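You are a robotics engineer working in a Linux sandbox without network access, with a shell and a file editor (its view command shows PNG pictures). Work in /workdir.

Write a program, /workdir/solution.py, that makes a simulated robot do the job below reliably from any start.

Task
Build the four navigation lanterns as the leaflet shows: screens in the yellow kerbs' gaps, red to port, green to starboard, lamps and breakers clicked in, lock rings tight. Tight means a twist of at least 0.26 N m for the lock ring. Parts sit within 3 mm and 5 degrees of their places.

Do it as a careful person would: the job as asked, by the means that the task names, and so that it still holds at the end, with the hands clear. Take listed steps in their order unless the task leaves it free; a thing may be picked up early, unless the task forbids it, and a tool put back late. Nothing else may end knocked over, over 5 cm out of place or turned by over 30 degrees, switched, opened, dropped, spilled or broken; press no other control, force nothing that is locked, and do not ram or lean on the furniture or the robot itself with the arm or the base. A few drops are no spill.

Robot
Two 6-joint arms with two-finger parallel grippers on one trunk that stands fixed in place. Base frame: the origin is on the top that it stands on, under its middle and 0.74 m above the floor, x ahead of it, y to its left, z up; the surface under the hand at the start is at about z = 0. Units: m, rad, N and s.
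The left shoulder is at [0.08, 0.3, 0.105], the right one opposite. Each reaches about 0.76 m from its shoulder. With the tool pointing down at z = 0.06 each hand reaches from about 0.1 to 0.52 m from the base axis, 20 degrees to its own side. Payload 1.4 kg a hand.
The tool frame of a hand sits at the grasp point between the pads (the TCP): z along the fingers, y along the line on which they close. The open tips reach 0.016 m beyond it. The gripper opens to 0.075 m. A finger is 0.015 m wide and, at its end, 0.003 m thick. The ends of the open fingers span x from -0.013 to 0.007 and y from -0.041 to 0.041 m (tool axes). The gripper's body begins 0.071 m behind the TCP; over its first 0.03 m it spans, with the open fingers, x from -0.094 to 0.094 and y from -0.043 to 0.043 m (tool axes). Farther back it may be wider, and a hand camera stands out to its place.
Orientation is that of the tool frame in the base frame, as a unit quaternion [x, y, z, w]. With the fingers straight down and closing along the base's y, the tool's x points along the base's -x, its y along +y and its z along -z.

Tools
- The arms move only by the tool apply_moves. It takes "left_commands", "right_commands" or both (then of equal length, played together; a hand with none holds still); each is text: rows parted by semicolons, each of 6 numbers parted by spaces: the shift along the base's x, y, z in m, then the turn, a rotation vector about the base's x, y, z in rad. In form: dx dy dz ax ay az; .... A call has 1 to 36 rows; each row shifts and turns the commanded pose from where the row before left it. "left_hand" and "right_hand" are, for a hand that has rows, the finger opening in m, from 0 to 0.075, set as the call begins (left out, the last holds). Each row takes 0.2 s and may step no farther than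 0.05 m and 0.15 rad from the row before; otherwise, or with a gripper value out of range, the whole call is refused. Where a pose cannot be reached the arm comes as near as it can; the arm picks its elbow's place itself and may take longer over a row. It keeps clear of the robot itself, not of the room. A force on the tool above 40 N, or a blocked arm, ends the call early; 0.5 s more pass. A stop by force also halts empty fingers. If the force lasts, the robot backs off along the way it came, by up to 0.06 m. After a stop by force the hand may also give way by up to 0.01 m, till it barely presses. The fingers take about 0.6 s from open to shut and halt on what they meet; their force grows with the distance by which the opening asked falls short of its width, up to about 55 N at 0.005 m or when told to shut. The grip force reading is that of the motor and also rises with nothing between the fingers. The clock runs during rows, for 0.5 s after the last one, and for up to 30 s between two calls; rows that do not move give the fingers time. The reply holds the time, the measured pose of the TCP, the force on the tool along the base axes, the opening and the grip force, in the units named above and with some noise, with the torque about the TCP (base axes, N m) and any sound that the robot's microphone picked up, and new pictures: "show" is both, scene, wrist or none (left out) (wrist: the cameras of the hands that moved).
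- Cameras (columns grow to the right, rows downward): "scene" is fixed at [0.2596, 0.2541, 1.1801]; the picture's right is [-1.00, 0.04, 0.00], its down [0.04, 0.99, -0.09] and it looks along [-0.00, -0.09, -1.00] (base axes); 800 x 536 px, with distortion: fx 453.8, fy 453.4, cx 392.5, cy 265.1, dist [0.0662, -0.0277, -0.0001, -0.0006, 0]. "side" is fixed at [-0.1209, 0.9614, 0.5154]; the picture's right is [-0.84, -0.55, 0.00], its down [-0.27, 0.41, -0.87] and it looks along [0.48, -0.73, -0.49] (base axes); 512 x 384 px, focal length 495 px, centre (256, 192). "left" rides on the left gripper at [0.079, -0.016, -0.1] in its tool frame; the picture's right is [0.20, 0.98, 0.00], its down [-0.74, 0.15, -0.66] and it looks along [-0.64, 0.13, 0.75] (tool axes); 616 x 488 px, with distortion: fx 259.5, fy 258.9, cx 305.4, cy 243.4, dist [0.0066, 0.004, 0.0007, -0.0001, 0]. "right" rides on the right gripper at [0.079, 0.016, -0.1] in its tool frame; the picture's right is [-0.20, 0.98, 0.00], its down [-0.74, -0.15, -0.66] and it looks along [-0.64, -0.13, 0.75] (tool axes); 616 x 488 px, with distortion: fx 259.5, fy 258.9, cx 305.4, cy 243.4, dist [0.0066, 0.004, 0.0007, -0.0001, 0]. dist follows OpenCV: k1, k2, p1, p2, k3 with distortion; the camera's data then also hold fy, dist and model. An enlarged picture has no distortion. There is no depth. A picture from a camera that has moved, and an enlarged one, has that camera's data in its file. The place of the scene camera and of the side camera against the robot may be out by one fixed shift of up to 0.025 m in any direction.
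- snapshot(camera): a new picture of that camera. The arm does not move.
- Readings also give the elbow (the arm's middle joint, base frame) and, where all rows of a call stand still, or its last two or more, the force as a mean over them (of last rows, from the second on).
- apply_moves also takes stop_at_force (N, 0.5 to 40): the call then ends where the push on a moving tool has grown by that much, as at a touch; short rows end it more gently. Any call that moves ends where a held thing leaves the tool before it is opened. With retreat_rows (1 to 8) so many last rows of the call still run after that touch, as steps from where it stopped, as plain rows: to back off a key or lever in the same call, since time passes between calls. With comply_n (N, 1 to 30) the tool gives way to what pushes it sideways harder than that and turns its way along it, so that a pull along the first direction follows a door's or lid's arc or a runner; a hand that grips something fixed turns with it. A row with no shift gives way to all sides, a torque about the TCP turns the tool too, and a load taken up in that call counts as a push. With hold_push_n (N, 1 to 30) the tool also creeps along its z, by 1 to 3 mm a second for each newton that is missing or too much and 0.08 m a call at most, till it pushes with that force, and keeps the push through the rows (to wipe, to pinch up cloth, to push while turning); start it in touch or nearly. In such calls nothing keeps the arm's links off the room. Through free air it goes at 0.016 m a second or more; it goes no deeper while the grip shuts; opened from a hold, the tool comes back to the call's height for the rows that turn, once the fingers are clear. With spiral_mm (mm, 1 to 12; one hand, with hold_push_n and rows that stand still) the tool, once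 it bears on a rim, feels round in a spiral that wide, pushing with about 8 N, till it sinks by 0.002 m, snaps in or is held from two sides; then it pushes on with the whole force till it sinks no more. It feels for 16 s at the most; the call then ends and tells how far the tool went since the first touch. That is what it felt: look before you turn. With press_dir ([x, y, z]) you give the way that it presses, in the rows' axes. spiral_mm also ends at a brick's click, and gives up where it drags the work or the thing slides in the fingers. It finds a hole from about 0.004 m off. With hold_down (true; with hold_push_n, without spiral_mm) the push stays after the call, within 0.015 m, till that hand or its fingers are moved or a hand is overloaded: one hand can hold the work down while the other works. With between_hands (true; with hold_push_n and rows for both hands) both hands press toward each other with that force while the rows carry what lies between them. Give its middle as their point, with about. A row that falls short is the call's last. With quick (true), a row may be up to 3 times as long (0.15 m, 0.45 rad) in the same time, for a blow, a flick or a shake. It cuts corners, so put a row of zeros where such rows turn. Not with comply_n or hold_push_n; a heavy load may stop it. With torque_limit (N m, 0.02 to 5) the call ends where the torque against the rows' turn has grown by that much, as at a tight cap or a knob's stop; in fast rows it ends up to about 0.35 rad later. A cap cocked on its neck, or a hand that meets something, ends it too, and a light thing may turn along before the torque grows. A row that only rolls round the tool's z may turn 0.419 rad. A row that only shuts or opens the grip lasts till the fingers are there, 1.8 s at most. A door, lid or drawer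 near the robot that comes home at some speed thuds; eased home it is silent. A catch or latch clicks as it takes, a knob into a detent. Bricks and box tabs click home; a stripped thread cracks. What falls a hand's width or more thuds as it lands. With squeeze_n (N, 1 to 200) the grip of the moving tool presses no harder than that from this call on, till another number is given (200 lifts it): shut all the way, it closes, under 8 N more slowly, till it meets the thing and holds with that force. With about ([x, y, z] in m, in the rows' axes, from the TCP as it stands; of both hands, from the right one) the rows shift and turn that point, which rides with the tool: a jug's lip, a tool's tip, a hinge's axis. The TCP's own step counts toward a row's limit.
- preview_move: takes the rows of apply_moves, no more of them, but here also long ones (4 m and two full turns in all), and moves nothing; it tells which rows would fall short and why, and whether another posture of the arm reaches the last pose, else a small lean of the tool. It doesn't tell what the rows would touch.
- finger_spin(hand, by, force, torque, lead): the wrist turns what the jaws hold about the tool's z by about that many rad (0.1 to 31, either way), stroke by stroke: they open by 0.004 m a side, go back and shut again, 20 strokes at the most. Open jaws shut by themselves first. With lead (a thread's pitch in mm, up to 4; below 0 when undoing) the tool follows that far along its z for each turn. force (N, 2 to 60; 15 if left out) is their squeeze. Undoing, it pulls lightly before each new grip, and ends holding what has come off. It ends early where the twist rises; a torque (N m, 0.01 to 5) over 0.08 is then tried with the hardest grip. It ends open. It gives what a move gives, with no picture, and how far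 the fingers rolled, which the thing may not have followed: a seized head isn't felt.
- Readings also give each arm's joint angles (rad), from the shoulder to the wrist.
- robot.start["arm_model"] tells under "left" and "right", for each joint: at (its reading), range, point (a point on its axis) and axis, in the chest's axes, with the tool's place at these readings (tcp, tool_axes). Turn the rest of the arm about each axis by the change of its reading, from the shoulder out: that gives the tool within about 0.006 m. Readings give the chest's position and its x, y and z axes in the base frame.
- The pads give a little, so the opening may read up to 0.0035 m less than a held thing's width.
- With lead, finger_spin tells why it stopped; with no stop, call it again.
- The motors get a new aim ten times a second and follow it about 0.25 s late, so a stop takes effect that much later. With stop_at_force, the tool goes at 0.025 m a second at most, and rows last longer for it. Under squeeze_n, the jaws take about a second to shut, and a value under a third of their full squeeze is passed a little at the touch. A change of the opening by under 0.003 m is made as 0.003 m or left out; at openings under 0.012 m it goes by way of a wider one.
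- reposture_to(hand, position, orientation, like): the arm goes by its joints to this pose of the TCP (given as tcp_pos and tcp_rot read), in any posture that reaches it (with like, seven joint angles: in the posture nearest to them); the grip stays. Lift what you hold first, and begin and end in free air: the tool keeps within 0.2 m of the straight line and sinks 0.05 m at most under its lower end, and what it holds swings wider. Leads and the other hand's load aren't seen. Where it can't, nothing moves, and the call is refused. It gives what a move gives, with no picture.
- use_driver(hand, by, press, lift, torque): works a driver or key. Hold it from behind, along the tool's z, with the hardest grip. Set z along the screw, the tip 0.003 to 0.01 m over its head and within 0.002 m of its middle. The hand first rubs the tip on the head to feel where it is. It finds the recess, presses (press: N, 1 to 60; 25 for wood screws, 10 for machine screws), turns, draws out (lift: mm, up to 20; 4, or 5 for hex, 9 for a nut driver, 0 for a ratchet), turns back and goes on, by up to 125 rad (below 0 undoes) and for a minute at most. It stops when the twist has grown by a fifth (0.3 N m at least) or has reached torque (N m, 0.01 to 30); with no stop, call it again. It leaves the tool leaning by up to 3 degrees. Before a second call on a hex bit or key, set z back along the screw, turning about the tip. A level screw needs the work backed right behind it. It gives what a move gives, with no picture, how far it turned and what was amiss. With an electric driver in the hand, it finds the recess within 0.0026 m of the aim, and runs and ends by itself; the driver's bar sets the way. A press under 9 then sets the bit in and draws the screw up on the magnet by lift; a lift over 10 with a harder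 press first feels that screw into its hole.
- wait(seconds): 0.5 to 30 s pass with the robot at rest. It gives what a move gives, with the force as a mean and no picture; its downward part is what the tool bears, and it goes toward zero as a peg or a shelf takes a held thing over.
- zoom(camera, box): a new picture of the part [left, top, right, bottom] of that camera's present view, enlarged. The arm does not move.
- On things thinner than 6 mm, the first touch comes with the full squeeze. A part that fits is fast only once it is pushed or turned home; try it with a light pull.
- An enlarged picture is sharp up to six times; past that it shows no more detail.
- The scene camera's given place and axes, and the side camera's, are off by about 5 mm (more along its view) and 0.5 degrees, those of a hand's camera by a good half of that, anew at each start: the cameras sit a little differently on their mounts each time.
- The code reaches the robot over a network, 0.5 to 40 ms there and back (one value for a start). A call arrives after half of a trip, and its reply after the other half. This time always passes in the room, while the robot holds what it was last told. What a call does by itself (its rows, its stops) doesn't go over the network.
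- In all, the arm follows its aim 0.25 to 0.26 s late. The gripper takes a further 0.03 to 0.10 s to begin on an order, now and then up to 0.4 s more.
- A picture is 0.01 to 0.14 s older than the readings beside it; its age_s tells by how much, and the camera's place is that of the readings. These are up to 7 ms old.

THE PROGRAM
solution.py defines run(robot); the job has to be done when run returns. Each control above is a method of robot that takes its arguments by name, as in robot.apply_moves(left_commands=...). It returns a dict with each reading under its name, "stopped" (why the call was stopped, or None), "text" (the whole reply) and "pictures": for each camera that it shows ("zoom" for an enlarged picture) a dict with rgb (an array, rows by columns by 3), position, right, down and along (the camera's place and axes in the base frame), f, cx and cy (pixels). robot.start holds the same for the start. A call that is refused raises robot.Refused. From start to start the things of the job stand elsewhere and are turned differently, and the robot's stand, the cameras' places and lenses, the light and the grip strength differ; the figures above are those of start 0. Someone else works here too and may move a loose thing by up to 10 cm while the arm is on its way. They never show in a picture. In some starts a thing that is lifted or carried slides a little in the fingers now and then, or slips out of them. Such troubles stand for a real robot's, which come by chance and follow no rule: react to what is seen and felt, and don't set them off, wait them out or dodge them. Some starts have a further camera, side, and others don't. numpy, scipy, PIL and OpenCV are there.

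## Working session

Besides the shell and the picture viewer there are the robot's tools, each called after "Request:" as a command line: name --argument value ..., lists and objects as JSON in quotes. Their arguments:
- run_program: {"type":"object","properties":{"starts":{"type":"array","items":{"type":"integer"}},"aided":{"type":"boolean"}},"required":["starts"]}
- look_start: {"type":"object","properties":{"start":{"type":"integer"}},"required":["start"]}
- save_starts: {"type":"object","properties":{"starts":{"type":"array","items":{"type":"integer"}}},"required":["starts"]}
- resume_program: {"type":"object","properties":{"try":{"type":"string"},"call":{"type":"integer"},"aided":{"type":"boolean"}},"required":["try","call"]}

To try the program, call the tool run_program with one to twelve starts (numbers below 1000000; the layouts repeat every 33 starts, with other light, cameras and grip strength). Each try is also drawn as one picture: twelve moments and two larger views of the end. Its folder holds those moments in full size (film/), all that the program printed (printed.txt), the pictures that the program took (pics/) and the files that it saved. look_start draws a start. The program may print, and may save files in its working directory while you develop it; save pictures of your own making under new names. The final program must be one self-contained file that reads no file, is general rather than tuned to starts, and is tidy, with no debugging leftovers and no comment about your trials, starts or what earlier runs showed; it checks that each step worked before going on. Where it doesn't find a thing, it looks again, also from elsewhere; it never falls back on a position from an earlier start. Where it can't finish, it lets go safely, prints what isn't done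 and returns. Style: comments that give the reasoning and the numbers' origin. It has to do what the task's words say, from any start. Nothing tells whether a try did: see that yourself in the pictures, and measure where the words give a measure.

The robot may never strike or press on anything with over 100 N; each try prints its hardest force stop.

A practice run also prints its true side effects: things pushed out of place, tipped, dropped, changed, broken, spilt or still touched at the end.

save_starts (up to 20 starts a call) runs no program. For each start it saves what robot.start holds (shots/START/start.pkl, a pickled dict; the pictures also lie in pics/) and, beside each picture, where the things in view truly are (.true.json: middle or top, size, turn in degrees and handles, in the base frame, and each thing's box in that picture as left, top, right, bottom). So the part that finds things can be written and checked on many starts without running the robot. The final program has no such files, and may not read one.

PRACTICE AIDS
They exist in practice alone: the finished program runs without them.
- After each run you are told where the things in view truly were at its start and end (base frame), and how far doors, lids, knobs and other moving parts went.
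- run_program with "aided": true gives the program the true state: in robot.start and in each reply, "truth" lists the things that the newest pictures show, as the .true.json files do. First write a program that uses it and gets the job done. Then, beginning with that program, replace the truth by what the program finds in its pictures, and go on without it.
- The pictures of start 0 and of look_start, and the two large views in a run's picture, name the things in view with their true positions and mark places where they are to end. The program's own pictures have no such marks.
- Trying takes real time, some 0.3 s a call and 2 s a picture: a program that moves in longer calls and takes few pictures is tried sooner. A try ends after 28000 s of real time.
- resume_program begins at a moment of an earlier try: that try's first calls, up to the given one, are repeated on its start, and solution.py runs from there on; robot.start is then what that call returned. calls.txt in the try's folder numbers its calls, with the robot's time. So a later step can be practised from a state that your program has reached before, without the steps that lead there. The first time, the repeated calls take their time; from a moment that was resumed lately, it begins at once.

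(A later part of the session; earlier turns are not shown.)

```bash
cd /workdir && cat src/g_survey.py
```

```text
# -------------------------------------------------------------------------------------------------- the survey

# Each sort of part: its kind, its colour and how many there are.
SORTS = [(LAMPS, 'white', 4), (SCREENS[0], 'black', 2), (SCREENS[1], 'blue', 1), (SCREENS[2], 'grey', 1),
         (LENSES, 'red', 1), (LENSES, 'clear', 2), (LENSES, 'green', 1), (RINGS, 'black', 4),
         (BREAKERS, 'purple', 2), (BREAKERS, 'red', 1), (BREAKERS, 'orange', 1)]


def colour_maps(view, bench):
    """Which pixels show which colour; `bench` marks those that mostly show the bare bench.

    Colours are log ratios to the bench's colour round about, which cancels exposure and colour cast. The bench is
    beige, so white, grey and black things are all bluer than it (by 0.1 to 0.2), while its shadows are yellower.
    The other limits lie midway between the measured colours of the parts, the wooden holders and the bench.
    """
    red, green, blue = np.moveaxis(np.log(view.smooth(0.8) + 8), -1, 0)
    tones = np.stack([(red + green + blue) / 3, red - green, blue - (red + green) / 2], axis=-1)
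    few, bench = tones[::8, ::8], bench[::8, ::8]
    usual = np.median(few[bench], axis=0)
    bare = (bench & (np.abs(few - usual) < [0.3, 0.08, 0.15]).all(axis=-1)).astype(np.float32)[..., None]
    blurred = lambda values: np.atleast_3d(cv2.GaussianBlur(values, (0, 0), len(few) / 25))
    tones -= cv2.resize(usual + blurred((few - usual) * bare) / (blurred(bare) + 0.01), tuple(view.size))
    light, red, blue = np.moveaxis(tones, -1, 0)
    plain = (np.abs(red + 0.05) < 0.17) & (blue < 0.4)
    neutral = plain & (blue > 0.06)
    dark = neutral & (light < -0.25) | plain & (light < -0.7) & (blue > 0.03 + 0.15 * (light + 0.7))
    yellow = (blue < -0.22) & (red < -0.45 * blue) & (light > -0.6)
    white = neutral | yellow | (light > 0.15) & (red < 0.08)
    maps = {'black': dark, 'grey': (neutral | dark) & (light < 0.3), 'clear': neutral & (light > -0.3),
            'white': cv2.morphologyEx(white.view(np.uint8), cv2.MORPH_CLOSE, np.ones((3, 3))) > 0,
            'blue': (blue > 0.35) & (red < -0.1) & (red > -blue), 'green': (red < -0.3) & (blue < -0.7 * red),
            'red': (red > 0.45) & (blue > -0.8 * red), 'purple': (red > 0.1) & (blue > 0.15),
            'orange': (red > 0.2) & (blue < -0.42) & (blue < -1.3 * red)}
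    maps['any'] = np.any(list(maps.values()), axis=0)
    return {**maps, 'yellow': yellow, 'wooden': (red > 0.09) & (blue < -0.14) & (light > -0.7),
            'facing up': plain & (blue > 0.11), 'light': light}


def silhouette(view, solids, T, corner, size):
    """The pixels that some solids fill in a window of the picture."""
    mask = np.zeros(size[::-1], np.uint8)
    for solid in solids:
        pieces = solid.pieces()
        for piece in view.project(carry(T, pieces.reshape(-1, 3))).reshape(len(pieces), -1, 2):
            cv2.fillConvexPoly(mask, cv2.convexHull(np.round((piece - corner) * 8).astype(np.int32)), 1, shift=3)
    return mask


def match_blob(view, maps, kind, colour, box, level):
    """Lays a resting part over a blob of its colour. Gives the pixels gained, the share that is filled, the pose."""
    centre = np.round(box[:2] + box[2:] / 2).astype(int)
    spot = view.on_level(centre, level + 0.012)
    scale = view.scale_at(spot)
    half = int(scale * (np.linalg.norm(kind.shape.hull - kind.shape.middle, axis=1).max() + 6 * MM))
    size = (np.maximum(box[2:] + 0.01 * scale - half, 0.016 * scale) + 2 * half).astype(int)
    corner = centre - size // 2
    window = lambda picture: cv2.warpAffine(picture.view(np.uint8), np.c_[np.eye(2), -corner], tuple(size),
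                                            flags=cv2.INTER_NEAREST).astype(np.float32)
    shown = window(1 - view.covered)
    found, yellow = window(maps[colour]) * shown, window(maps['yellow']) * shown
    overlap = lambda picture, mask: cv2.matchTemplate(picture, mask.astype(np.float32), cv2.TM_CCORR)
    band = np.ones((2 * int(2 * MM * scale) + 1,) * 2, np.uint8)
    best = 0.0, 0.0, None
    for rank, rest in enumerate(kind.stands + kind.rests):
        for spin in SPINS[:1] if kind.round and abs(rest[2, 2]) > 0.9 else SPINS:
            T = shift(*spot[:2], level) @ spin @ rest
            middle = carry(T, kind.shape.middle)
            frame = view.project(middle) - half, (2 * half + 1,) * 2
            inside = silhouette(view, kind.shape.solids, T, *frame)
            filled, seen = overlap(found, 1.5 * inside - 0.5 * cv2.dilate(inside, band)), overlap(shown, inside)
            if kind is LAMPS:  # the yellow diodes, a fifth of the body's face, tell the body from the cap
                body = silhouette(view, LAMP.solids[1:2], T, *frame)
                filled *= np.clip(overlap(yellow, 2.0 * body - inside) / (0.2 * body.sum()), 0.1, 1)
            # Of two like readings the usual rest wins, and one that is in sight.
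            gain = (filled - 0.7 * (seen - filled) - 0.1 * (inside.sum() - seen)) * (0.9 if rank else 1)
            _, top, _, at = cv2.minMaxLoc(gain)
            if top > best[0]:
                best = (top, filled[at[::-1]] / inside.sum() * (0.85 if rank else 1),
                        shift(*view.on_level(corner + at + half, middle[2]) - middle) @ T)
    return best


def blobs_in(mask):
    """Numbers the connected patches of a mask, less its specks and cracks; also gives their boxes and areas."""
    mask = cv2.morphologyEx(mask.view(np.uint8), cv2.MORPH_OPEN, np.ones((2, 2)))
    return cv2.connectedComponentsWithStats(cv2.morphologyEx(mask, cv2.MORPH_CLOSE, np.ones((5, 5))))[1:3]


def overlapping(part, other):
    """Whether one part's middle lies in or next to the other: then both are readings of one thing."""
    return any(prism_round(a.shape, a.pose).distance(b.middle()) < 6 * MM for a, b in ((part, other), (other, part)))


def those_apart(parts):
    kept = []
    for part in parts:
        if not any(overlapping(part, other) for other in kept):
            kept.append(part)
    return kept


def parts_in(view, maps, level=0.0):
    """The parts that rest on a level in the uncovered places of a view."""
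    found = []
    for kind, colour, _ in SORTS:
        least = max(0.1 * np.prod(np.sort(np.ptp(kind.shape.hull, axis=0))[:2]), 6e-5)
        for stats in blobs_in(maps[colour] & (view.covered == 0))[1][1:]:
            scale = view.scale_at(view.on_level(stats[:2] + stats[2:4] / 2))
            if stats[4] < least * scale ** 2 or stats[2:4].max() > 0.16 * scale:
                continue
            gain, score, pose = match_blob(view, maps, kind, colour, stats[:4], level)
            if score > 0.4:
                part = Part(kind, colour, pose, score)
                part.pixels = silhouette(view, part.shape.solids, pose, 0, view.size).view(bool).nonzero()
                # Black and grey screens are much alike in shape, but their lit faces differ clearly.
                lit = np.percentile(np.r_[maps['light'][part.pixels][maps['facing up'][part.pixels]], -1], 75)
                if kind not in SCREENS or colour == 'blue' or (lit > -0.35) == (colour == 'grey'):
                    found.append((gain, part))
    found = those_apart(part for _, part in sorted(found, key=lambda one: -one[0]))
    # Pieces of a bigger thing, such as a roll of tape, can look like parts. Parts fill 0.8 of their blob or more.
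    blobs, stats = blobs_in(maps['any'] & (view.covered == 0))
    outlines = np.zeros_like(view.covered)
    for part in found:  # with their hollows, where the shaded bench takes on their colour
        cv2.fillConvexPoly(outlines, cv2.convexHull(np.int32(part.pixels[::-1]).T.copy()), 1)
    filled = np.bincount(blobs[outlines > 0], minlength=len(stats))
    for part in found:
        share = (filled / stats[:, 4])[np.bincount(blobs[part.pixels], minlength=2)[1:].argmax() + 1]
        part.score *= min(share / 0.8, 1) ** 2
    return [part for part in found if part.score > 0.42]


def has_gone(view, maps, part):
    """Whether a view shows the place of a part, but not its colour there."""
    inside = silhouette(view, part.shape.solids, part.pose, 0, view.size).view(bool)
    shown = inside & (view.covered == 0)
    return shown.sum() > max(0.4 * inside.sum(), 12) and maps[part.colour][shown].mean() < 0.3


# The leaflet is an A3 card that leans back on a stand behind the bar.
LEAFLET, LEAFLET_LEAN = Block(2, 420, 0, 310), 28 * DEG


def find_leaflet(view, pale, bar):
    """The pose at which the leaflet covers most of the pale pixels and least of the others."""
    pale = cv2.morphologyEx(pale.view(np.uint8), cv2.MORPH_CLOSE, np.ones((9, 9)))
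    merit = np.where(pale, 1, -1) * (view.covered == 0)

    def pose(x):
        return bar @ shift(x[0], x[1]) @ turn(2, 3 * x[2]) @ turn(1, LEAFLET_LEAN)

    def covers(x):
        return merit[silhouette(view, [LEAFLET], pose(x), 0, view.size) > 0].sum()

    x = np.array(max(itertools.product(np.arange(0.06, 0.3, 0.04), np.arange(-0.12, 0.13, 0.04), [0]), key=covers))
    for stride in np.array([20, 20, 10, 10, 10, 5, 5, 5, 2, 2, 2]) * MM:
        x = max(x + stride * np.array(list(itertools.product((0, -1, 1), repeat=3))), key=covers)
    return pose(x)


def widened(mask, by):
    """A mask of the bench's grid grown by a distance."""
    return cv2.distanceTransform((~mask).view(np.uint8), cv2.DIST_L2, 3) * CELL <= by


class Survey:
    """The overview: finds the bar, the leaflet, the parts and whatever else stands on the bench."""

    SURE = 0.55  # the score of a part that is in full view; those of half hidden ones and of other things are lower
    HOLDER_HEIGHT, OTHER_HEIGHT = 18 * MM, 55 * MM  # of the wooden holders; and more than any part's

    def __init__(self, rig, bench, arms):
        self.rig, self.bench, self.arms = rig, bench, arms
        self.correction = np.eye(4)
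        self.whole = self.leaflet = self.cells = self.seen = self.wooden = self.strange = None

    def picture(self, box=None):
        view = self.rig.picture('scene', box)
        view.pose = self.correction @ view.pose
        return view

    def find_bar(self):
        """Finds the bar and the leaflet. The bar's size in the picture tells how high over the bench the camera is."""
        whole = self.whole = self.picture()
        fits = [fit_bar_from_above(whole, rough) for rough in rough_bars(whole)]
        fits.sort(key=lambda fit: -fit.support * fit.count)
        # A fit that is one lantern off is almost as good in the whole view, but not in an enlarged one.
        fit = max((fit_bar_from_above(self.picture(zoom_box(whole, carry(fit.pose, BOARD_CORNERS), 6)), fit.pose)
                   for fit in fits[:2]), key=lambda fit: fit.support)
        if DEBUG: print('bar', s6(six_of(fit.pose)), round(fit.support, 2))
        lower = shift(z=-fit.pose[2, 3])
        self.correction, self.bench.bar, whole.pose = (lower @ T for T in (self.correction, fit.pose, whole.pose))
        self.leaflet = None
        self.cover_known(whole)
        near_side = self.area_in(whole, (IN_USE[0], BOARD[1], *IN_USE[2:])) & (whole.covered == 0)
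        self.leaflet = find_leaflet(whole, colour_maps(whole, near_side)['clear'], self.bench.bar)
        self.cells = level_grid(self.bench.bar, *IN_USE, CELL)
        self.seen, self.wooden, self.strange = np.zeros((3, *self.cells.shape[:2]), bool)
        self.bench.fixtures = [Prism(self.bench.bar @ shift(WALL_X + 0.5), 0.5, 1.5, 0, -1, 2),
                               *(Prism(self.bench.bar @ shift(y=side * (SIDE_Y + 0.5)), 1.5, 0.5, 0, -1, 2) for side in (-1, 1)),
                               Prism(self.leaflet @ shift(0.1), 0.104, LEAFLET.y + 5 * MM, 0, -0.01, LEAFLET.top + 0.01)]
        self.bench.clutter = [Clutter(self.bench.bar, ~self.seen, self.OTHER_HEIGHT)]
        return fit.support

    def cover_known(self, view):
        """Covers the robot, the bar with all that is built on it, and the leaflet."""
        for arm in self.arms:
            if arm.side != view.camera:
                arm.cover_body(view, arm.joints())
        for points, radius in (([(0, 0, 0.02)], 0.07), (MAST, 0.04), ([(-0.14, 0, 0.65)], 0.09)):
            view.cover_balls(carry(trunk_of(self.arms[0]), points), radius)  # the mast's foot, the mast and the head on it
        view.cover_balls(carry(self.bench.bar, BOARD_CORNERS), 3 * MM)
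        view.cover_balls(carry(self.bench.bar @ shift(TABS_X), TABS.hull()), 3 * MM)
        for station in range(4):
            view.cover(carry(self.bench.on_bar(station), BAR.lantern.hull))
        self.bench.cover_built(view)
        if self.leaflet is not None:
            view.cover_balls(carry(self.leaflet, LEAFLET.hull()), 6 * MM)

    def area_in(self, view, limits):
        """The pixels that show a rectangle of the bench, given in the bar's frame."""
        pixels = np.stack(np.meshgrid(*(np.arange(1.5, length, 4) for length in view.size)), axis=-1)
        x, y, _ = np.moveaxis(carry(inv(self.bench.bar), view.on_level(pixels)), -1, 0)
        inside = (x > limits[0]) & (x < limits[1]) & (y > limits[2]) & (y < limits[3])
        return cv2.resize(inside.view(np.uint8), tuple(view.size), interpolation=cv2.INTER_NEAREST).view(bool)

    def open_bench(self, view):
        """Covers all but the open bench; gives the cells that the view then shows."""
        self.cover_known(view)
        view.covered[~self.area_in(view, IN_USE)] = 1
        return view.shows(view.project(self.cells))

    def sharp_scene(self, wanted):
        """The scene camera's view of some cells, pieced together from enlarged pictures at 1.2 pixels a mm."""
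        whole = self.picture()
        power = int(np.clip(np.ceil(1200 / whole.scale_at(self.bench.bar[:3, 3])), 2, 4))
        view, shown = whole.enlarged(power), self.open_bench(whole)
        wanted = widened(wanted & ~widened(~shown, 0.01), 0.04) & shown
        sharp = np.zeros(view.covered.shape, bool)
        for tile in np.unique((whole.project(self.cells[wanted]) / whole.size * power).astype(int), axis=0):
            size = whole.size / power * 1.04
            corner = np.clip((tile + 0.5) * whole.size / power - size / 2, 0, whole.size - size)
            sharp |= view.paste(self.picture(np.r_[corner, corner + size]))
        view.covered[~sharp] = 1
        return view

    def take_in(self, view):
        """Brings the parts and the clutter up to date with a view; gives the cells that it shows."""
        shown, bench = self.open_bench(view), self.bench
        if shown.sum() < 100:
            return np.zeros_like(shown)
        maps = colour_maps(view, view.covered == 0)
        loose, known = parts_in(view, maps), bench.loose()
        if view.camera == 'scene':
            known = [part for part in known if not has_gone(view, maps, part)]
        else:  # a hand's slanting view is the less sure, and only adds to what is known
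            for part in loose:
                part.score = min(part.score, self.SURE + 0.01)
        loose += known
        loose = those_apart(sorted(loose, key=lambda part: -part.score))
        bench.parts = [part for part in bench.parts if part.built]
        for kind, colour, count in SORTS:
            count -= sum((part.kind, part.colour) == (kind, colour) for part in bench.parts)
            bench.parts += [part for part in loose if (part.kind, part.colour) == (kind, colour)][:count]
        if DEBUG: survey_note(self, view, maps)
        low = np.clip(view.project(self.cells + 0.012 * UP).round(), 0, view.size - 1).astype(int)[..., ::-1]
        low = tuple(np.moveaxis(low, -1, 0))
        in_view = shown & (view.covered[low] == 0)
        self.seen |= in_view
        self.wooden[in_view] = (maps['wooden'] & ~maps['red'])[low][in_view]
        for part in bench.loose():
            view.cover_balls(carry(part.pose, part.shape.hull), 6 * MM)
        self.strange[in_view] = (maps['any'] & (view.covered == 0))[low][in_view]
        solid = lambda marked: cv2.morphologyEx(cv2.morphologyEx(marked.view(np.uint8), cv2.MORPH_CLOSE, np.ones((2, 2))),
                                                cv2.MORPH_OPEN, np.ones((3, 3))).view(bool)
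        bench.clutter = [Clutter(bench.bar, solid(self.wooden), self.HOLDER_HEIGHT),
                         Clutter(bench.bar, solid(self.strange), self.OTHER_HEIGHT)]
        bench.unseen = Clutter(bench.bar, ~self.seen, self.OTHER_HEIGHT)
        return shown

    def sure_parts(self):
        return sum(part.score > self.SURE or part.built for part in self.bench.parts)

    def stand_aside(self, arm, worth):
        """Takes an arm to the posture in which it hides the least of some cells' worth from the scene camera."""
        pixels = self.whole.project(self.cells)

        def hidden(q):
            self.whole.covered[:] = 0
            arm.cover_body(self.whole, q)
            return worth[~self.whole.shows(pixels)].sum()

        postures = np.array([arm.turned_out(angle, posture) for angle in np.arange(-0.8, 2.5, 0.4)
                             for posture in (FOLDED, UNFOLDED)])
        for q in sorted(postures[self.bench.has_room(arm, postures)], key=hidden)[:4]:
            if self.bench.try_swing(arm, q):
                return

    def search(self, count):
        """Looks over the bench, with the arms here and there and at last with their own cameras, for `count` parts."""
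        worth = np.ones(self.seen.shape)
        for _ in range(5):
            for arm in self.arms:
                self.stand_aside(arm, worth)
            shown = self.take_in(self.sharp_scene(worth > 0))
            worth *= np.where(shown, 0.1, 1) * widened(~shown, 0.035)  # a part at the edge may have been cut off
            if self.sure_parts() >= count:
                return
        for arm in self.arms:
            self.bench.try_swing(arm.other, arm.other.parked)
            q = inverse(shift(0.19, 0, 0.13) @ DOWN)
            for q[0] in np.arange(-2.4, 2.5, 0.6):
                if self.sure_parts() < count and self.bench.has_room(arm, q) and self.bench.try_swing(arm, q):
                    view = arm.look()
                    arm.cover_hand(view)
                    far = np.linalg.norm(view.on_level(view.pixels()) - view.pose[:3, 3], axis=-1) > 0.45
                    view.covered[far] = 1  # farther off than this, a breaker is under ten pixels wide
                    self.take_in(view)

    def check(self):
        """Searches again if a part that should be in view is not: someone may have moved it."""
        view = self.picture()
        self.open_bench(view)
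        maps = colour_maps(view, view.covered == 0)
        gone = [part for part in self.bench.loose() if has_gone(view, maps, part)]
        if DEBUG and gone: print('gone:', *[(str(p), p.middle()) for p in gone])
        if gone:
            self.search(self.sure_parts())
```

```bash
cd /workdir && cat src/b_vision.py src/c_models.py
```

```text
# -------------------------------------------------------------------------------------------------- wire models

def segment(a, b, spacing):
    a, b = np.array(a, float), np.array(b, float)
    count = max(2, int(np.linalg.norm(b - a) / spacing))
    share = (np.arange(count)[:, None] + 1) / (count + 1)
    return a + (b - a) * share, np.tile(unit(b - a), (count, 1))


def arc(radius, z, spacing, first=0.0, last=2 * np.pi):
    count = max(3, int(radius * (last - first) / spacing))
    a = first + (last - first) * (np.arange(count) + 0.5) / count
    return np.c_[radius * np.cos(a), radius * np.sin(a), np.full(count, z)], np.c_[-np.sin(a), np.cos(a), 0 * a]


def rectangle(x0, x1, y0, y1, z, spacing):
    corners = [(x0, y0, z), (x1, y0, z), (x1, y1, z), (x0, y1, z)]
    return joined([segment(corners[i], corners[(i + 1) % 4], spacing) for i in range(4)])


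def joined(edges):
    return tuple(np.concatenate(column) for column in zip(*edges))


class Tube:
    """A tube round the z axis (sizes in mm), or the piece of one within `half` degrees of the x axis."""

    def __init__(self, inner, outer, bottom, top, half=180.0, rims='bt'):
        self.inner, self.outer, self.bottom, self.top = inner * MM, outer * MM, bottom * MM, top * MM
        self.half, self.rims = half * DEG, rims

    def contains(self, P, margin):
        r = np.hypot(P[..., 0], P[..., 1])
        inside = (r < self.outer + margin) & (P[..., 2] > self.bottom - margin) & (P[..., 2] < self.top + margin)
        if self.inner:
            inside &= r > self.inner - margin
        if self.half < np.pi:
            inside &= np.abs(np.arctan2(P[..., 1], P[..., 0])) < self.half + margin / self.outer
        return inside

    def edges(self, eye, spacing):
        radii = [self.outer, self.inner] if self.inner else [self.outer]
        heights = [z for z, rim in ((self.bottom, 'b'), (self.top, 't')) if rim in self.rims]
        found = [arc(r, z, spacing, -self.half, self.half) for r in radii for z in heights]
        uprights = []
        if np.hypot(eye[0], eye[1]) > self.outer:
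            spread = np.arccos(self.outer / np.hypot(eye[0], eye[1]))
            uprights = [(self.outer, a) for a in wrap(heading_of(eye) + np.array([-spread, spread]))
                        if abs(a) <= self.half]
        if self.half < np.pi:
            uprights += list(itertools.product(radii, (-self.half, self.half)))
            for a, z in itertools.product((-self.half, self.half), heights):
                found.append(segment(*[(r * np.cos(a), r * np.sin(a), z) for r in radii], spacing))
        for r, a in uprights:
            found.append(segment(*[(r * np.cos(a), r * np.sin(a), z) for z in (self.bottom, self.top)], spacing))
        return found

    def hull(self):
        return np.vstack([arc(self.outer, z, self.outer / 3, -self.half, self.half)[0]
                          for z in (self.bottom, self.top)])

    def pieces(self):
        """Convex pieces that make up the solid, each given by its corners."""
        if not self.inner:
            return self.hull()[None]
        cuts = np.linspace(-self.half, self.half, 2 + int(self.half / (12 * DEG)))
        return np.array([[(r * np.cos(a), r * np.sin(a), z) for a in pair for r in (self.inner, self.outer)
                          for z in (self.bottom, self.top)] for pair in zip(cuts, cuts[1:])])


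class Block:
    """A box centred on the z axis (sizes in mm)."""

    def __init__(self, depth, width, bottom, top, drawn=True):
        self.x, self.y, self.bottom, self.top = depth / 2 * MM, width / 2 * MM, bottom * MM, top * MM
        self.drawn = drawn

    def contains(self, P, margin):
        return ((np.abs(P[..., 0]) < self.x + margin) & (np.abs(P[..., 1]) < self.y + margin)
                & (P[..., 2] > self.bottom - margin) & (P[..., 2] < self.top + margin))

    def edges(self, eye, spacing):
        if not self.drawn:
            return []
        found = [rectangle(-self.x, self.x, -self.y, self.y, z, spacing) for z in (self.bottom, self.top)]
        return found + [segment((x, y, self.bottom), (x, y, self.top), spacing)
                        for x in (-self.x, self.x) for y in (-self.y, self.y)]

    def hull(self):
        return np.array(list(itertools.product((-self.x, self.x), (-self.y, self.y), (self.bottom, self.top))))

    def pieces(self):
        return self.hull()[None]


def sight_lines(P, eye, reach):
    """Points along the lines of sight from P toward the eye, closest together near P."""
    steps = np.linspace(0.15, 1, 24) ** 2 * reach
    return P[:, None] + unit(eye - P)[:, None] * steps[None, :, None]


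class Shape:
    """A rigid thing made of tubes and blocks. Its origin is the middle of its underside, z is its axis."""

    def __init__(self, *solids):
        self.solids = solids
        self.hull = np.vstack([solid.hull() for solid in solids])
        self.height = self.hull[:, 2].max()
        self.middle = (self.hull.min(axis=0) + self.hull.max(axis=0)) / 2
        self.radius = np.hypot(self.hull[:, 0], self.hull[:, 1]).max()

    def contains(self, P, margin):
        return np.any([solid.contains(P, margin) for solid in self.solids], axis=0)

    def wires(self, eye):
        """Points and tangents of the edges seen from `eye`, and the colour step across them (None: any)."""
        P, T = joined([edge for solid in self.solids for edge in solid.edges(eye, 1.6 * MM)])
        seen = ~self.contains(sight_lines(P, eye, 0.06), -0.15 * MM).any(axis=1)
        return P[seen], T[seen], None


# ----------------------------------------------------------------------------------------------------- pictures

class View:
    """One picture with its camera's pose (x right, y down, z along the view)."""

    def __init__(self, picture, camera='scene'):
        self.camera, self.rgb = camera, np.asarray(picture['rgb'])
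        self.size = np.array(self.rgb.shape[1::-1])
        self.pose = shift(*picture['position'])
        axes = np.array([picture['right'], picture['down'], picture['along']]).T
        self.pose[:3, :3] = Rotation.from_matrix(axes).as_matrix()
        self.focal = np.array([picture['f'], picture.get('fy') or picture['f']])
        self.centre = np.array([picture['cx'], picture['cy']]) - 0.5  # cx, cy count from the picture's corner
        self.dist = picture.get('dist')
        self.covered = np.zeros(self.rgb.shape[:2], np.uint8)
        self._smooth = {}

    def pixels(self):
        return np.stack(np.meshgrid(*map(np.arange, self.size)), axis=-1)

    def project(self, P):
        C = (np.asarray(P) - self.pose[:3, 3]) @ self.pose[:3, :3]
        depth = np.maximum(C[..., 2], 1e-3)
        x, y = np.clip(C[..., 0] / depth, -50, 50), np.clip(C[..., 1] / depth, -50, 50)
        if self.dist is not None:
            k1, k2, p1, p2, k3 = self.dist
            r2 = np.minimum(x * x + y * y, 2.5)  # the polynomial holds only as far out as the picture's corners
            gain = 1 + r2 * (k1 + r2 * (k2 + r2 * k3))
            x, y = (x * gain + 2 * p1 * x * y + p2 * (r2 + 2 * x * x),
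                    y * gain + 2 * p2 * x * y + p1 * (r2 + 2 * y * y))
        return np.stack([x, y], axis=-1) * self.focal + self.centre

    def on_level(self, pixels, z=0.0):
        """Where some pixels' lines of sight meet a level; distortion is left out, as only whole scene views have much."""
        rays = np.insert((pixels - self.centre) / self.focal, 2, 1, axis=-1) @ self.pose[:3, :3].T
        return self.pose[:3, 3] + rays * (z - self.pose[2, 3]) / np.minimum(rays[..., 2:], -1e-3)

    def shows(self, pixels, border=3):
        inside = ((pixels > border) & (pixels < self.size - 1 - border)).all(axis=-1)
        at = np.clip(np.round(pixels), 0, self.size - 1).astype(int)
        return inside & (self.covered[at[..., 1], at[..., 0]] == 0)

    def cover(self, points, margin=2):
        """Marks the outline of a convex thing as hiding whatever lies behind it."""
        outline = cv2.convexHull(np.round(self.project(points)).astype(np.int32))
        cv2.fillConvexPoly(self.covered, outline, 1)
        cv2.polylines(self.covered, [outline], True, 1, 2 * margin)

    def cover_balls(self, centres, radius):
        """Marks the convex thing that some balls of one radius span, as far as it lies ahead of the camera."""
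        ball = radius * unit(np.array([p for p in itertools.product((-1, 0, 1), repeat=3) if any(p)]))
        points = (np.array(centres)[:, None] + ball).reshape(-1, 3)
        ahead = carry(inv(self.pose), points)[:, 2] > 0.02
        if ahead.any():
            self.cover(points[ahead], 1)

    def enlarged(self, power):
        """The same view with `power` times the pixels each way and without distortion."""
        large = View({'rgb': np.zeros((*self.size[::-1] * power, 3), np.uint8), 'position': self.pose[:3, 3],
                      **dict(zip(('right', 'down', 'along'), self.pose[:3, :3].T)), 'f': self.focal[0] * power,
                      'cx': (self.centre[0] + 0.5) * power, 'cy': (self.centre[1] + 0.5) * power})
        rays = (self.pixels() - self.centre) / self.focal[0]
        source = self.project(carry(self.pose, np.insert(rays, 2, 1, axis=-1))).astype(np.float32)
        large.rgb = self.sample(cv2.resize(source, tuple(large.size)), 0.3).astype(np.uint8)
        return large

    def paste(self, piece):
        """Pastes in an enlarged picture from the same camera, brought to this one's exposure; gives its place."""
        scale = self.focal / piece.focal
        M = np.c_[np.diag(scale), self.centre - scale * piece.centre]
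        inside = cv2.warpAffine(np.ones(piece.rgb.shape[:2], np.uint8), M, tuple(self.size), flags=cv2.INTER_NEAREST) > 0
        colours = cv2.warpAffine(piece.rgb, M, tuple(self.size), borderMode=cv2.BORDER_REPLICATE)[inside]
        gain = np.median((self.rgb[inside] + 1.0) / (colours + 1.0), axis=0)
        self.rgb[inside] = np.minimum(colours * gain, 255)
        return inside

    def smooth(self, blur):
        if blur not in self._smooth:
            self._smooth[blur] = cv2.GaussianBlur(self.rgb.astype(np.float32), (0, 0), blur)
        return self._smooth[blur]

    def sample(self, pixels, blur=1.0):
        """Colours at a two-dimensional array of pixel places."""
        pixels = pixels.astype(np.float32)
        return cv2.remap(self.smooth(blur), pixels[..., 0], pixels[..., 1], cv2.INTER_LINEAR,
                         borderMode=cv2.BORDER_REPLICATE)

    def scale_at(self, point):
        """Pixels to the metre at a point."""
        return self.focal[0] / max((point - self.pose[:3, 3]) @ self.pose[:3, 2], 0.02)


def outline_in(view, shape, T, hidden=None):
    """A shape's visible edge points: in its own frame, as pixels, their normals in the picture, colour steps."""
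    P, tangents, steps = shape.wires(carry(inv(T), view.pose[:3, 3]))
    W = carry(T, P)
    pixels = view.project(W)
    along = unit(view.project(carry(T, P + 1e-4 * tangents)) - pixels)
    keep = view.shows(pixels)
    if hidden is not None and keep.any():
        keep[keep] = ~hidden(sight_lines(W[keep], view.pose[:3, 3], 0.09)).any(axis=1)
    return P[keep], pixels[keep], np.c_[along[:, 1], -along[:, 0]][keep], None if steps is None else steps[keep]


def edge_strength(change, steps):
    """How strongly a colour change looks like the edge; rows of `change` belong to rows of `steps`."""
    if steps is None:
        return np.linalg.norm(change, axis=-1)
    return (change * steps[:, None]).sum(axis=-1)


def nearest_edges(view, pixels, normals, steps, reach):
    """For each point, how far along its normal the best edge lies (pixels) and how strong that is."""
    offsets = np.arange(-np.ceil(reach) - 1, np.ceil(reach) + 1.1, 0.5)
    colours = view.sample(pixels[:, None] + normals[:, None] * offsets[None, :, None], 1.0)
    strength = edge_strength(colours[:, 2:] - colours[:, :-2], steps)
    before, here, after = strength[:, :-2], strength[:, 1:-1], strength[:, 2:]
    offsets = offsets[2:-2]
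    # A weak edge where the model expects one counts for as much as a strong one at the end of the search.
    merit = np.where((here >= before) & (here >= after), np.maximum(here, 0), 0) ** 0.5 / (1 + (offsets / reach) ** 2)
    best = merit.argmax(axis=1)
    row = np.arange(len(pixels))
    a, b, c = before[row, best], here[row, best], after[row, best]
    found = merit[row, best] > 0
    return offsets[best] + found * 0.25 * (a - c) / np.minimum(a - 2 * b + c, -1e-6), np.where(found, b, 0)


class Fit:
    """A fitted pose, the share of the model's edges found in the pictures, and how well each axis is known."""

    def __init__(self, pose, support, count=0, information=None):
        self.pose, self.support, self.count, self.information = pose, support, count, information


def fit_pose(views, shape, start, frame, sigma, reaches, hidden=None, expected=None):
    """Moves a shape from `start` until its edges lie on the pictures' edges.

    The pose is expected within `sigma` (three shifts, three turns, along and about the axes of `frame`) of
    `expected`. `reaches` are the search distances of the successive passes in metres at the shape.
    """
    expected = start if expected is None else expected
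    local = inv(frame) @ expected
    x = six_of(inv(frame) @ start @ inv(local))
    stiffness = np.diag(np.asarray(sigma, float) ** -2)
    support, count, information = 0.0, 0, np.zeros((6, 6))
    for reach in reaches:
        T = frame @ pose_of(x) @ local
        rows, gaps, weights, widths = [], [], [], []
        for view in views:
            P, pixels, normals, steps = outline_in(view, shape, T, hidden)
            if len(P) < 5:
                continue
            W = carry(T, P)
            span = float(np.clip(reach * view.scale_at(np.median(W, axis=0)), 2.0, 40.0))
            gap, strength = nearest_edges(view, pixels, normals, steps, span)
            moves = [frame @ pose_of(x + 1e-5 * axis) @ local for axis in np.eye(6)]
            rows.append(np.array([((view.project(carry(M, P)) - pixels) * normals).sum(axis=1) / 1e-5
                                  for M in moves]).T)
            gaps.append(gap)
            weights.append(np.clip((strength - 1.5) / 5, 0, 1))  # grain alone gives steps of about 1.5 grey levels
            widths.append(np.full(len(P), max(span / 4, 0.5)))
        if not rows:
            return Fit(T, 0.0, 0, information)
        J, gap, weight, width = (np.concatenate(column) for column in (rows, gaps, weights, widths))
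        dx = np.zeros(6)
        for _ in range(6):
            # Neighbouring points err alike, so each counts as if it were good to 1.5 pixels only.
            w = weight / (1 + ((gap - J @ dx) / width) ** 2) / 1.5 ** 2
            information = J.T * w @ J
            dx = np.linalg.solve(information + stiffness, J.T * w @ gap - stiffness @ x)
        x = x + dx
        count = len(gap)
        support = float(np.mean(np.minimum(2 * weight, 1) * (np.abs(gap - J @ dx) < 1.2)))
    return Fit(frame @ pose_of(x) @ local, support, count, information)


def shift_scores(view, shape, T, span, hidden=None):
    """Slides a shape's outline over the picture by up to `span` pixels; gives the shifts and how well each fits."""
    P, pixels, normals, steps = outline_in(view, shape, T, hidden)
    if len(P) < 10:
        return np.zeros((1, 2)), np.zeros(1)
    stride = float(np.clip(np.round(span / 10), 1, 3))
    pick = np.linspace(0, len(P) - 1, min(len(P), 160 if span < 50 else 400)).astype(int)
    pixels, normals, steps = pixels[pick], normals[pick], None if steps is None else steps[pick]
    line = np.arange(-int(span / stride), int(span / stride) + 1) * stride
    slides = np.array([s for s in itertools.product(line, line) if np.hypot(*s) <= span + 1])
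    at = pixels[:, None] + slides[None]
    across = normals[:, None] * stride
    strength = edge_strength(view.sample(at + across, stride) - view.sample(at - across, stride), steps)
    return slides, (strength / (np.abs(strength) + 15)).mean(axis=0)  # saturates: many edges beat a few bright ones


def best_shift(view, shape, T, reach, hidden=None):
    """The best score and pixel shift of a shape's outline within `reach` (m)."""
    slides, scores = shift_scores(view, shape, T, min(reach * view.scale_at(T[:3, 3]), 100), hidden)
    return float(scores.max()), slides[scores.argmax()]


def likely_shifts(view, shape, T, span, count):
    """The best few pixel shifts of a shape's outline that lie well apart."""
    slides, scores = shift_scores(view, shape, T, span)
    for _ in range(count):
        best = slides[scores.argmax()]
        scores[np.linalg.norm(slides - best, axis=1) < span / 5] = -np.inf
        yield best


def slid(view, T, pixels, point, level=True):
    """The pose T shifted so that `point` moves by `pixels` in the picture: level, or else square to the view."""
    axes = np.eye(3)[:2] if level else view.pose[:3, :2].T
    J = np.array([view.project(point + 1e-3 * axis) - view.project(point) for axis in axes]).T / 1e-3
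    return shift(*(np.linalg.solve(J, pixels) @ axes)) @ T


# ------------------------------------------------------------------------------------------- the bar and its parts
# Sizes in mm, measured with these same edge fits from many sides. The bar's frame lies on the bench midway between
# the lanterns: x points away from the labels, y toward port.

BOARD_TOP, FOOT_TOP, NECK_TOP, COLLAR_TOP, HOLDER_TOP = 18 * MM, 25.7 * MM, 35.8 * MM, 41.2 * MM, 29.9 * MM
BOARD = (-89 * MM, 39 * MM, -184 * MM, 184 * MM)
STATION_Y = np.array([135, 45, -45, -135]) * MM  # port, masthead, stern, starboard
HOLDER_X = -56 * MM
# Each yellow kerb's middle and half width; a screen stands opposite, with 4 degrees of play at either end.
KERBS = np.array([(56.25, 52.1), (0, 108.2), (180, 63.2), (-56.25, 52.1)]) * DEG

LAMP = Shape(Tube(0, 7.3, 0, 16, rims='b'), Tube(0, 8.75, 16, 40.5), Tube(0, 7.4, 40.5, 42, rims='t'))
WIDE_SCREEN = Shape(Tube(13, 17, 0, 36, half=123.5))
MEDIUM_SCREEN = Shape(Tube(13, 17, 0, 36, half=112.3))
NARROW_SCREEN = Shape(Tube(13, 17, 0, 36, half=67.2))
LENS = Shape(Tube(0, 24, 0, 2.8), Tube(0, 21, 2.8, 48, rims='t'), Tube(0, 19, 48, 50, rims='t'))
RING = Shape(Tube(26.3, 28.6, 0, 10.8, rims='b'), Tube(21.7, 28.6, 10.8, 14, rims='t'))
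BREAKER = Shape(Block(3, 15, 0, 10, drawn=False), Block(7.8, 19.8, 10, 34))


class Bar:
    """The bar's edges, each with the colour step from outside to inside, and the parts that stand on it."""

    PALE, YELLOW, BLACK = np.array([0, 0.6, 0.8]), np.array([0.45, 0.35, -0.82]), np.array([-0.9, 0.1, 0.4])
    BRIGHT, BROWN = np.full(3, 0.577), np.array([0, -0.8, -0.6])
    ANY, FAR, NEAR = 0, 1, -1  # a top rim is an outline only on its far side, a bottom rim on its near side

    def __init__(self):
        edges = [(rectangle(*BOARD, BOARD_TOP, 8 * MM), self.BROWN, self.FAR)]
        for y, (middle, half) in zip(STATION_Y, KERBS):
            holder = (HOLDER_X - 9 * MM, HOLDER_X + 9 * MM, -15 * MM, 15 * MM)
            kerb = (middle - half, middle + half)
            for (P, T), step, side in (
                    (rectangle(-85.5 * MM, -70.4 * MM, -42 * MM, 42 * MM, BOARD_TOP, 3.5 * MM), self.PALE, self.ANY),
                    (arc(29.9 * MM, BOARD_TOP, 4 * MM), self.PALE, self.NEAR),
                    (arc(29.9 * MM, FOOT_TOP, 4 * MM), self.PALE, self.FAR),
                    (arc(24.5 * MM, NECK_TOP, 5 * MM), self.BRIGHT, self.ANY),
                    (arc(8.25 * MM, COLLAR_TOP, 2.5 * MM), -self.BRIGHT, self.ANY),
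                    (arc(12 * MM, COLLAR_TOP, 2.5 * MM, *kerb), -self.YELLOW, self.ANY),
                    (arc(17 * MM, COLLAR_TOP, 2.5 * MM, *kerb), self.YELLOW, self.FAR),
                    (rectangle(*holder, HOLDER_TOP, 3 * MM), self.BLACK, self.FAR),
                    (rectangle(*holder, BOARD_TOP, 3 * MM), self.BLACK, self.NEAR)):
                edges.append(((P + [0, y, 0], T), step, side))
        self.points, self.tangents = joined([edge for edge, _, _ in edges])
        self.steps = np.concatenate([np.tile(step, (len(edge[0]), 1)) for edge, step, _ in edges])
        self.sides = np.concatenate([np.full(len(edge[0]), side) for edge, _, side in edges])
        self.lantern = Shape(Tube(0, 29.9, 0, FOOT_TOP / MM), Tube(0, 24.5, 0, NECK_TOP / MM),
                             Tube(8.25, 12, 0, COLLAR_TOP / MM))
        self.holder = Block(18, 30, 0, HOLDER_TOP / MM)

    def contains(self, P, margin):
        """Whether points lie in a lantern's base or a breaker's holder."""
        nearest = STATION_Y[np.clip(np.round((STATION_Y[0] - P[..., 1]) / 0.09), 0, 3).astype(int)]
        Q = P - nearest[..., None] * [0, 1, 0]
        return self.lantern.contains(Q, margin) | self.holder.contains(Q - [HOLDER_X, 0, 0], margin)

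    def wires(self, eye):
        outward = np.c_[self.tangents[:, 1], -self.tangents[:, 0], np.zeros(len(self.points))]
        facing = (outward * unit(eye - self.points)).sum(axis=1)
        seen = (self.sides == self.ANY) | (self.sides * facing < -0.05)
        seen[seen] = ~self.contains(sight_lines(self.points[seen], eye, 0.04), -0.5 * MM).any(axis=1)
        return self.points[seen], self.tangents[seen], self.steps[seen]


# ---------------------------------------------------------------------------------------------------- the hand
# In the tool's frame. A finger is a wedge: its front edge runs straight at x = 7 mm, its tip is a 10 mm flat at
# z = 16 mm, and its back slopes up to the slide. Rows: z, x of the back, thickness (mm).

FINGER = np.array([(16, -3, 3), (-10, -22, 7), (-35, -44, 18), (-52, -75, 25), (-57, -94, 25), (-75, -94, 25)]) * MM
FINGER_FRONT = 7 * MM
PAD = np.array([2.0, 0.0, 12.0]) * MM  # the fingers toe in a little, so they grip here, close to the tips
FULLY_OPEN = 0.075
SLIDE = np.array(list(itertools.product((-0.094, 0.01), (-0.043, 0.043), (-0.09, -0.062))))
CAMERA_CUBE = np.array([0.081, 0.0, -0.102])


def finger_pieces(opening):
    """The fingers and the slide as convex pieces, each given by its corners."""
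    pieces = [SLIDE]
    for side, k in itertools.product((-1, 1), range(len(FINGER) - 1)):
        pieces.append(np.array([(x, side * (opening / 2 + y), z) for z, back, thick in FINGER[k:k + 2]
                                for x, y in ((FINGER_FRONT, 0), (FINGER_FRONT, thick), (back, 0), (back, thick / 2))]))
    return pieces


def in_fingers(P, opening, margin):
    """Whether points (tool frame) lie in a finger."""
    z, out = P[..., 2], np.abs(P[..., 1]) - opening / 2
    back, thick = (np.interp(-z, -FINGER[:, 0], FINGER[:, k]) for k in (1, 2))
    return ((z < FINGER[0, 0] + margin) & (P[..., 0] < FINGER_FRONT + margin) & (P[..., 0] > back - margin)
            & (out > -margin) & (out < thick + margin))


def hand_balls(side):
    """Balls that outline the shut hand: x, y, z, radius, and how far each moves in y as the opening grows."""
    balls = []
    for z in np.array([16, 8, 0, -10, -22, -35, -45, -57]) * MM:
        back, thick = (np.interp(-z, -FINGER[:, 0], FINGER[:, k]) for k in (1, 2))
        for sign, x in itertools.product((-1, 1), np.linspace(back, FINGER_FRONT, 2 + int(-back / 0.02))):
            balls += [(x, 0, z, 0, sign / 2), (x, sign * thick, z, 0, sign / 2)]
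    balls += [(x, y, -0.07, 0.01, 0) for x in np.linspace(-0.086, 0.002, 5) for y in (-0.035, -0.012, 0.012, 0.035)]
    balls += [(-0.044, 0, -0.11, 0.04, 0), (*WRIST_IN_TOOL, 0.06, 0)]
    camera = CAMERA_CUBE + [0, -0.016 if side == 'left' else 0.016, 0]
    balls += [(*(camera * [share, share, 1] - [0, 0, 0.008]), 0.008, 0) for share in (0.2, 0.45, 0.7)]
    balls = np.array(balls + [(*camera, 0.02, 0)])
    balls[:, 3] += 0.03 * np.linalg.norm(balls[:, :3] - PAD, axis=1)  # the outline is less sure far from the pads
    return balls


HAND_BALLS = {side: hand_balls(side) for side in FOOT}


class OpenFingertips:
    """The outline of the fully open fingers' ends, dark against whatever lies behind them."""

    def __init__(self):
        outline = np.array([(7, 51.9, -28), (7, 44.3, -10), (7, 40.3, 15.6), (7, 37.5, 16), (-3, 37.5, 15.2),
                            (-16, 38.6, -2)]) * MM
        one = joined([segment(a, b, (0.3 if i == 2 else 1.5) * MM)
                      for i, (a, b) in enumerate(zip(outline, outline[1:]))])
        self.points, self.tangents = joined([one, (one[0] * [1, -1, 1], one[1] * [-1, 1, -1])])

    def wires(self, eye):
        return self.points, self.tangents, np.tile(-Bar.BRIGHT, (len(self.points), 1))
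```

```bash
cd /workdir && cat ed.py dev.py build.py t21.py
```

```text
def sub(path, old, new):
    path='/workdir/src/'+path if '/' not in path and path[1]=='_' else path
    s=open(path).read(); assert s.count(old)==1,(path,old,s.count(old)); open(path,'w').write(s.replace(old,new))
def between(path, a, b, new):
    path='/workdir/src/'+path if '/' not in path and path[1]=='_' else path
    s=open(path).read(); i=s.index(a); j=s.index(b,i) if b else len(s); open(path,'w').write(s[:i]+new+s[j:])

import pickle,glob,json,sys,os,linecache
NOLOG=1
_src=''.join(open(f).read() for f in sorted(glob.glob('/workdir/src/[a-y]_*.py')))+'\n\n'+open('/workdir/x0.py').read()
open('/tmp/all.py','w').write(_src)
exec(compile(_src,'/tmp/all.py','exec'))
from montage import montage
def draw(view,shape,T,hidden=None,im=None,col=(0,255,0),k=2):
    if im is None: im=cv2.resize((255*(view.rgb[:,:,::-1]/255.)**.7).astype(np.uint8),None,fx=k,fy=k,interpolation=cv2.INTER_CUBIC)
    for a in outline_in(view,shape,T,hidden)[1]: cv2.circle(im,tuple(np.round((a+.5)*k-.5).astype(int)),1,col,-1)
    return im
def show6(T): 
    s=six_of(T);return np.r_[s[:3]*1000,s[3:]/DEG]
import glob,sys
src=''.join(open(f).read() for f in sorted(glob.glob('/workdir/src/[a-y]_*.py')))
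for f in sys.argv[1:]: src+='\n\n'+open(f).read()
open('/workdir/solution.py','w').write(src)
compile(src,'solution.py','exec')
from t17 import *
from common import load_true
KINDS={k.name:k for k,_,_ in SORTS}
def state_job(s):
    run=f'/workdir/runs/013_start{s}'
    if 12<=s<=23 and s!=21:
        job,st=setup(run,s);b=job.bench;S=job.survey;S.leaflet=st['leaflet']
        b.parts=[Part(KINDS[k],c,T,sc) for k,c,T,sc,_ in st['parts']]
        solid=lambda m:cv2.morphologyEx(m.view(np.uint8),cv2.MORPH_OPEN,np.ones((3,3))).view(bool)
        b.clutter=[Clutter(b.bar,solid(st['wooden']),.018)];b.unseen=Clutter(b.bar,~st['seen'],.055)
        if s in(14,15):
            for t in load_true(s):
                if not any(np.linalg.norm(p.middle()-t['centre'])<.03 for p in b.parts): b.parts.append(true_part(t))
    else:
        class R: start=pickle.load(open(f'/workdir/shots/{s}/start.pkl','rb'))
        job=Job(R);b=job.bench;S=job.survey;b.bar=pickle.load(open('/workdir/bars.pkl','rb'))[s];b.bar[2,3]=0
        v=View(R.start['pictures']['scene']);S.cover_known(v)
        S.leaflet=find_leaflet(v,colour_maps(v,S.area_in(v,(IN_USE[0],BOARD[1],*IN_USE[2:]))&(v.covered==0))['clear'],b.bar)
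        b.parts=[true_part(t) for t in load_true(s)];g=level_grid(b.bar,*IN_USE,CELL);b.unseen=Clutter(b.bar,np.zeros(g.shape[:2],bool),.055)
        br=[p for p in b.parts if p.kind is BREAKERS]
        if len(br)==2:
            m=(br[0].middle()+br[1].middle())/2;u=unit(br[0].middle()-br[1].middle());d=g-m
            b.clutter=[Clutter(b.bar,(abs(d@u)<.08)&(abs(d@np.cross(UP,u))<.016),.018)]
    b.fixtures=[Prism(b.bar@shift(WALL_X+.5),.5,1.5,0,-1,2),*(Prism(b.bar@shift(y=k*(SIDE_Y+.5)),1.5,.5,0,-1,2) for k in(-1,1)),Prism(S.leaflet@shift(.1),.104,LEAFLET.y+5*MM,0,-.01,LEAFLET.top+.01)]
    for a in job.arms:
        a.parked=next((q for q in map(a.turned_out,(1.,.8,.6)) if b.has_room(a,q)),a.parked);a.reading=a.aim=forward(a.parked);a.may_swing=lambda g:True
        def swing(goals,a=a,opening=None,**k):
            a.reading=a.aim=forward(goals[-1])
            if opening is not None: a.opening=opening
        a.swing=swing
    return job
def true_part(t):
    n=t['name'];c=t['centre'];T=shift(c[0],c[1])@turn(2,t['yaw']*DEG)
    for key,k,col in(('wide',SCREENS[0],'black'),('narrow',SCREENS[1],'blue'),('medium',SCREENS[2],'grey'),('red l',LENSES,'red'),('green',LENSES,'green'),('clear',LENSES,'clear'),('ring',RINGS,'black'),('lamp',LAMPS,'white'),('three',BREAKERS,'purple'),('ten',BREAKERS,'red'),('five',BREAKERS,'orange')):
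        if key in n: return Part(k,col,T@(k.stands+k.rests)[0])
def simulate(s):
    job=state_job(s);b=job.bench;H=job.hands;out=[];t0=time.process_time()
    for seat in job.seats:
        goal=Place(b.bar@seat.on_bar,seat.rise,True);R={p:H.route(p,goal) for p in b.loose(seat.kind,seat.colour)}
        if not R: continue
        p=min(R,key=lambda p:cost_of(R[p]));r=R[p];c=cost_of(r)-6*len(r);tag=''.join('LRlr'[t.arm+2*(t.grip.doubt>0)] for t in r);err=''
        if np.isfinite(c):
            for t in r:
                a=job.arms[t.arm]
                try:
                    T=t.takes;H.travel(a,T,LOOK_RISE,opening=.075);b.forget(p)
                    a.held=Hold(p,inv(T)@p.pose,t.grip.width);H.travel(a,t.puts,t.end.rise)
                except Trouble as e: err+='!'+str(e)[4:30]+('H' if a.held else '')
                b.forget(p);a.held=None;p.pose=t.end.pose;b.parts.append(p);a.opening=.04
        else: err=f'@{(p.middle()*1000).round()} {goal.costs.min():.0f}'
        p.pose=goal.pose;p.built=True
        if seat.kind is RINGS:
            seat.part=p;seat.arm=job.arms[r[-1].arm];dev.DEBUG=False
            try: st=job.best_stroke(seat);tag+=f'/{st[0].side[0]}{(st[2]-st[3])/DEG:.0f}/'
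            except Trouble: err+='!stroke'
        out.append(f'{seat.kind.name.split()[-1][:2]}:{tag}{c:.0f}{err}')
    print(s,f'{time.process_time()-t0:.0f}s',[round(a.parked[0],1) .item() for a in job.arms],*out,flush=True)
if __name__=='__main__':
    for s in map(int,sys.argv[1:]): simulate(s)
```

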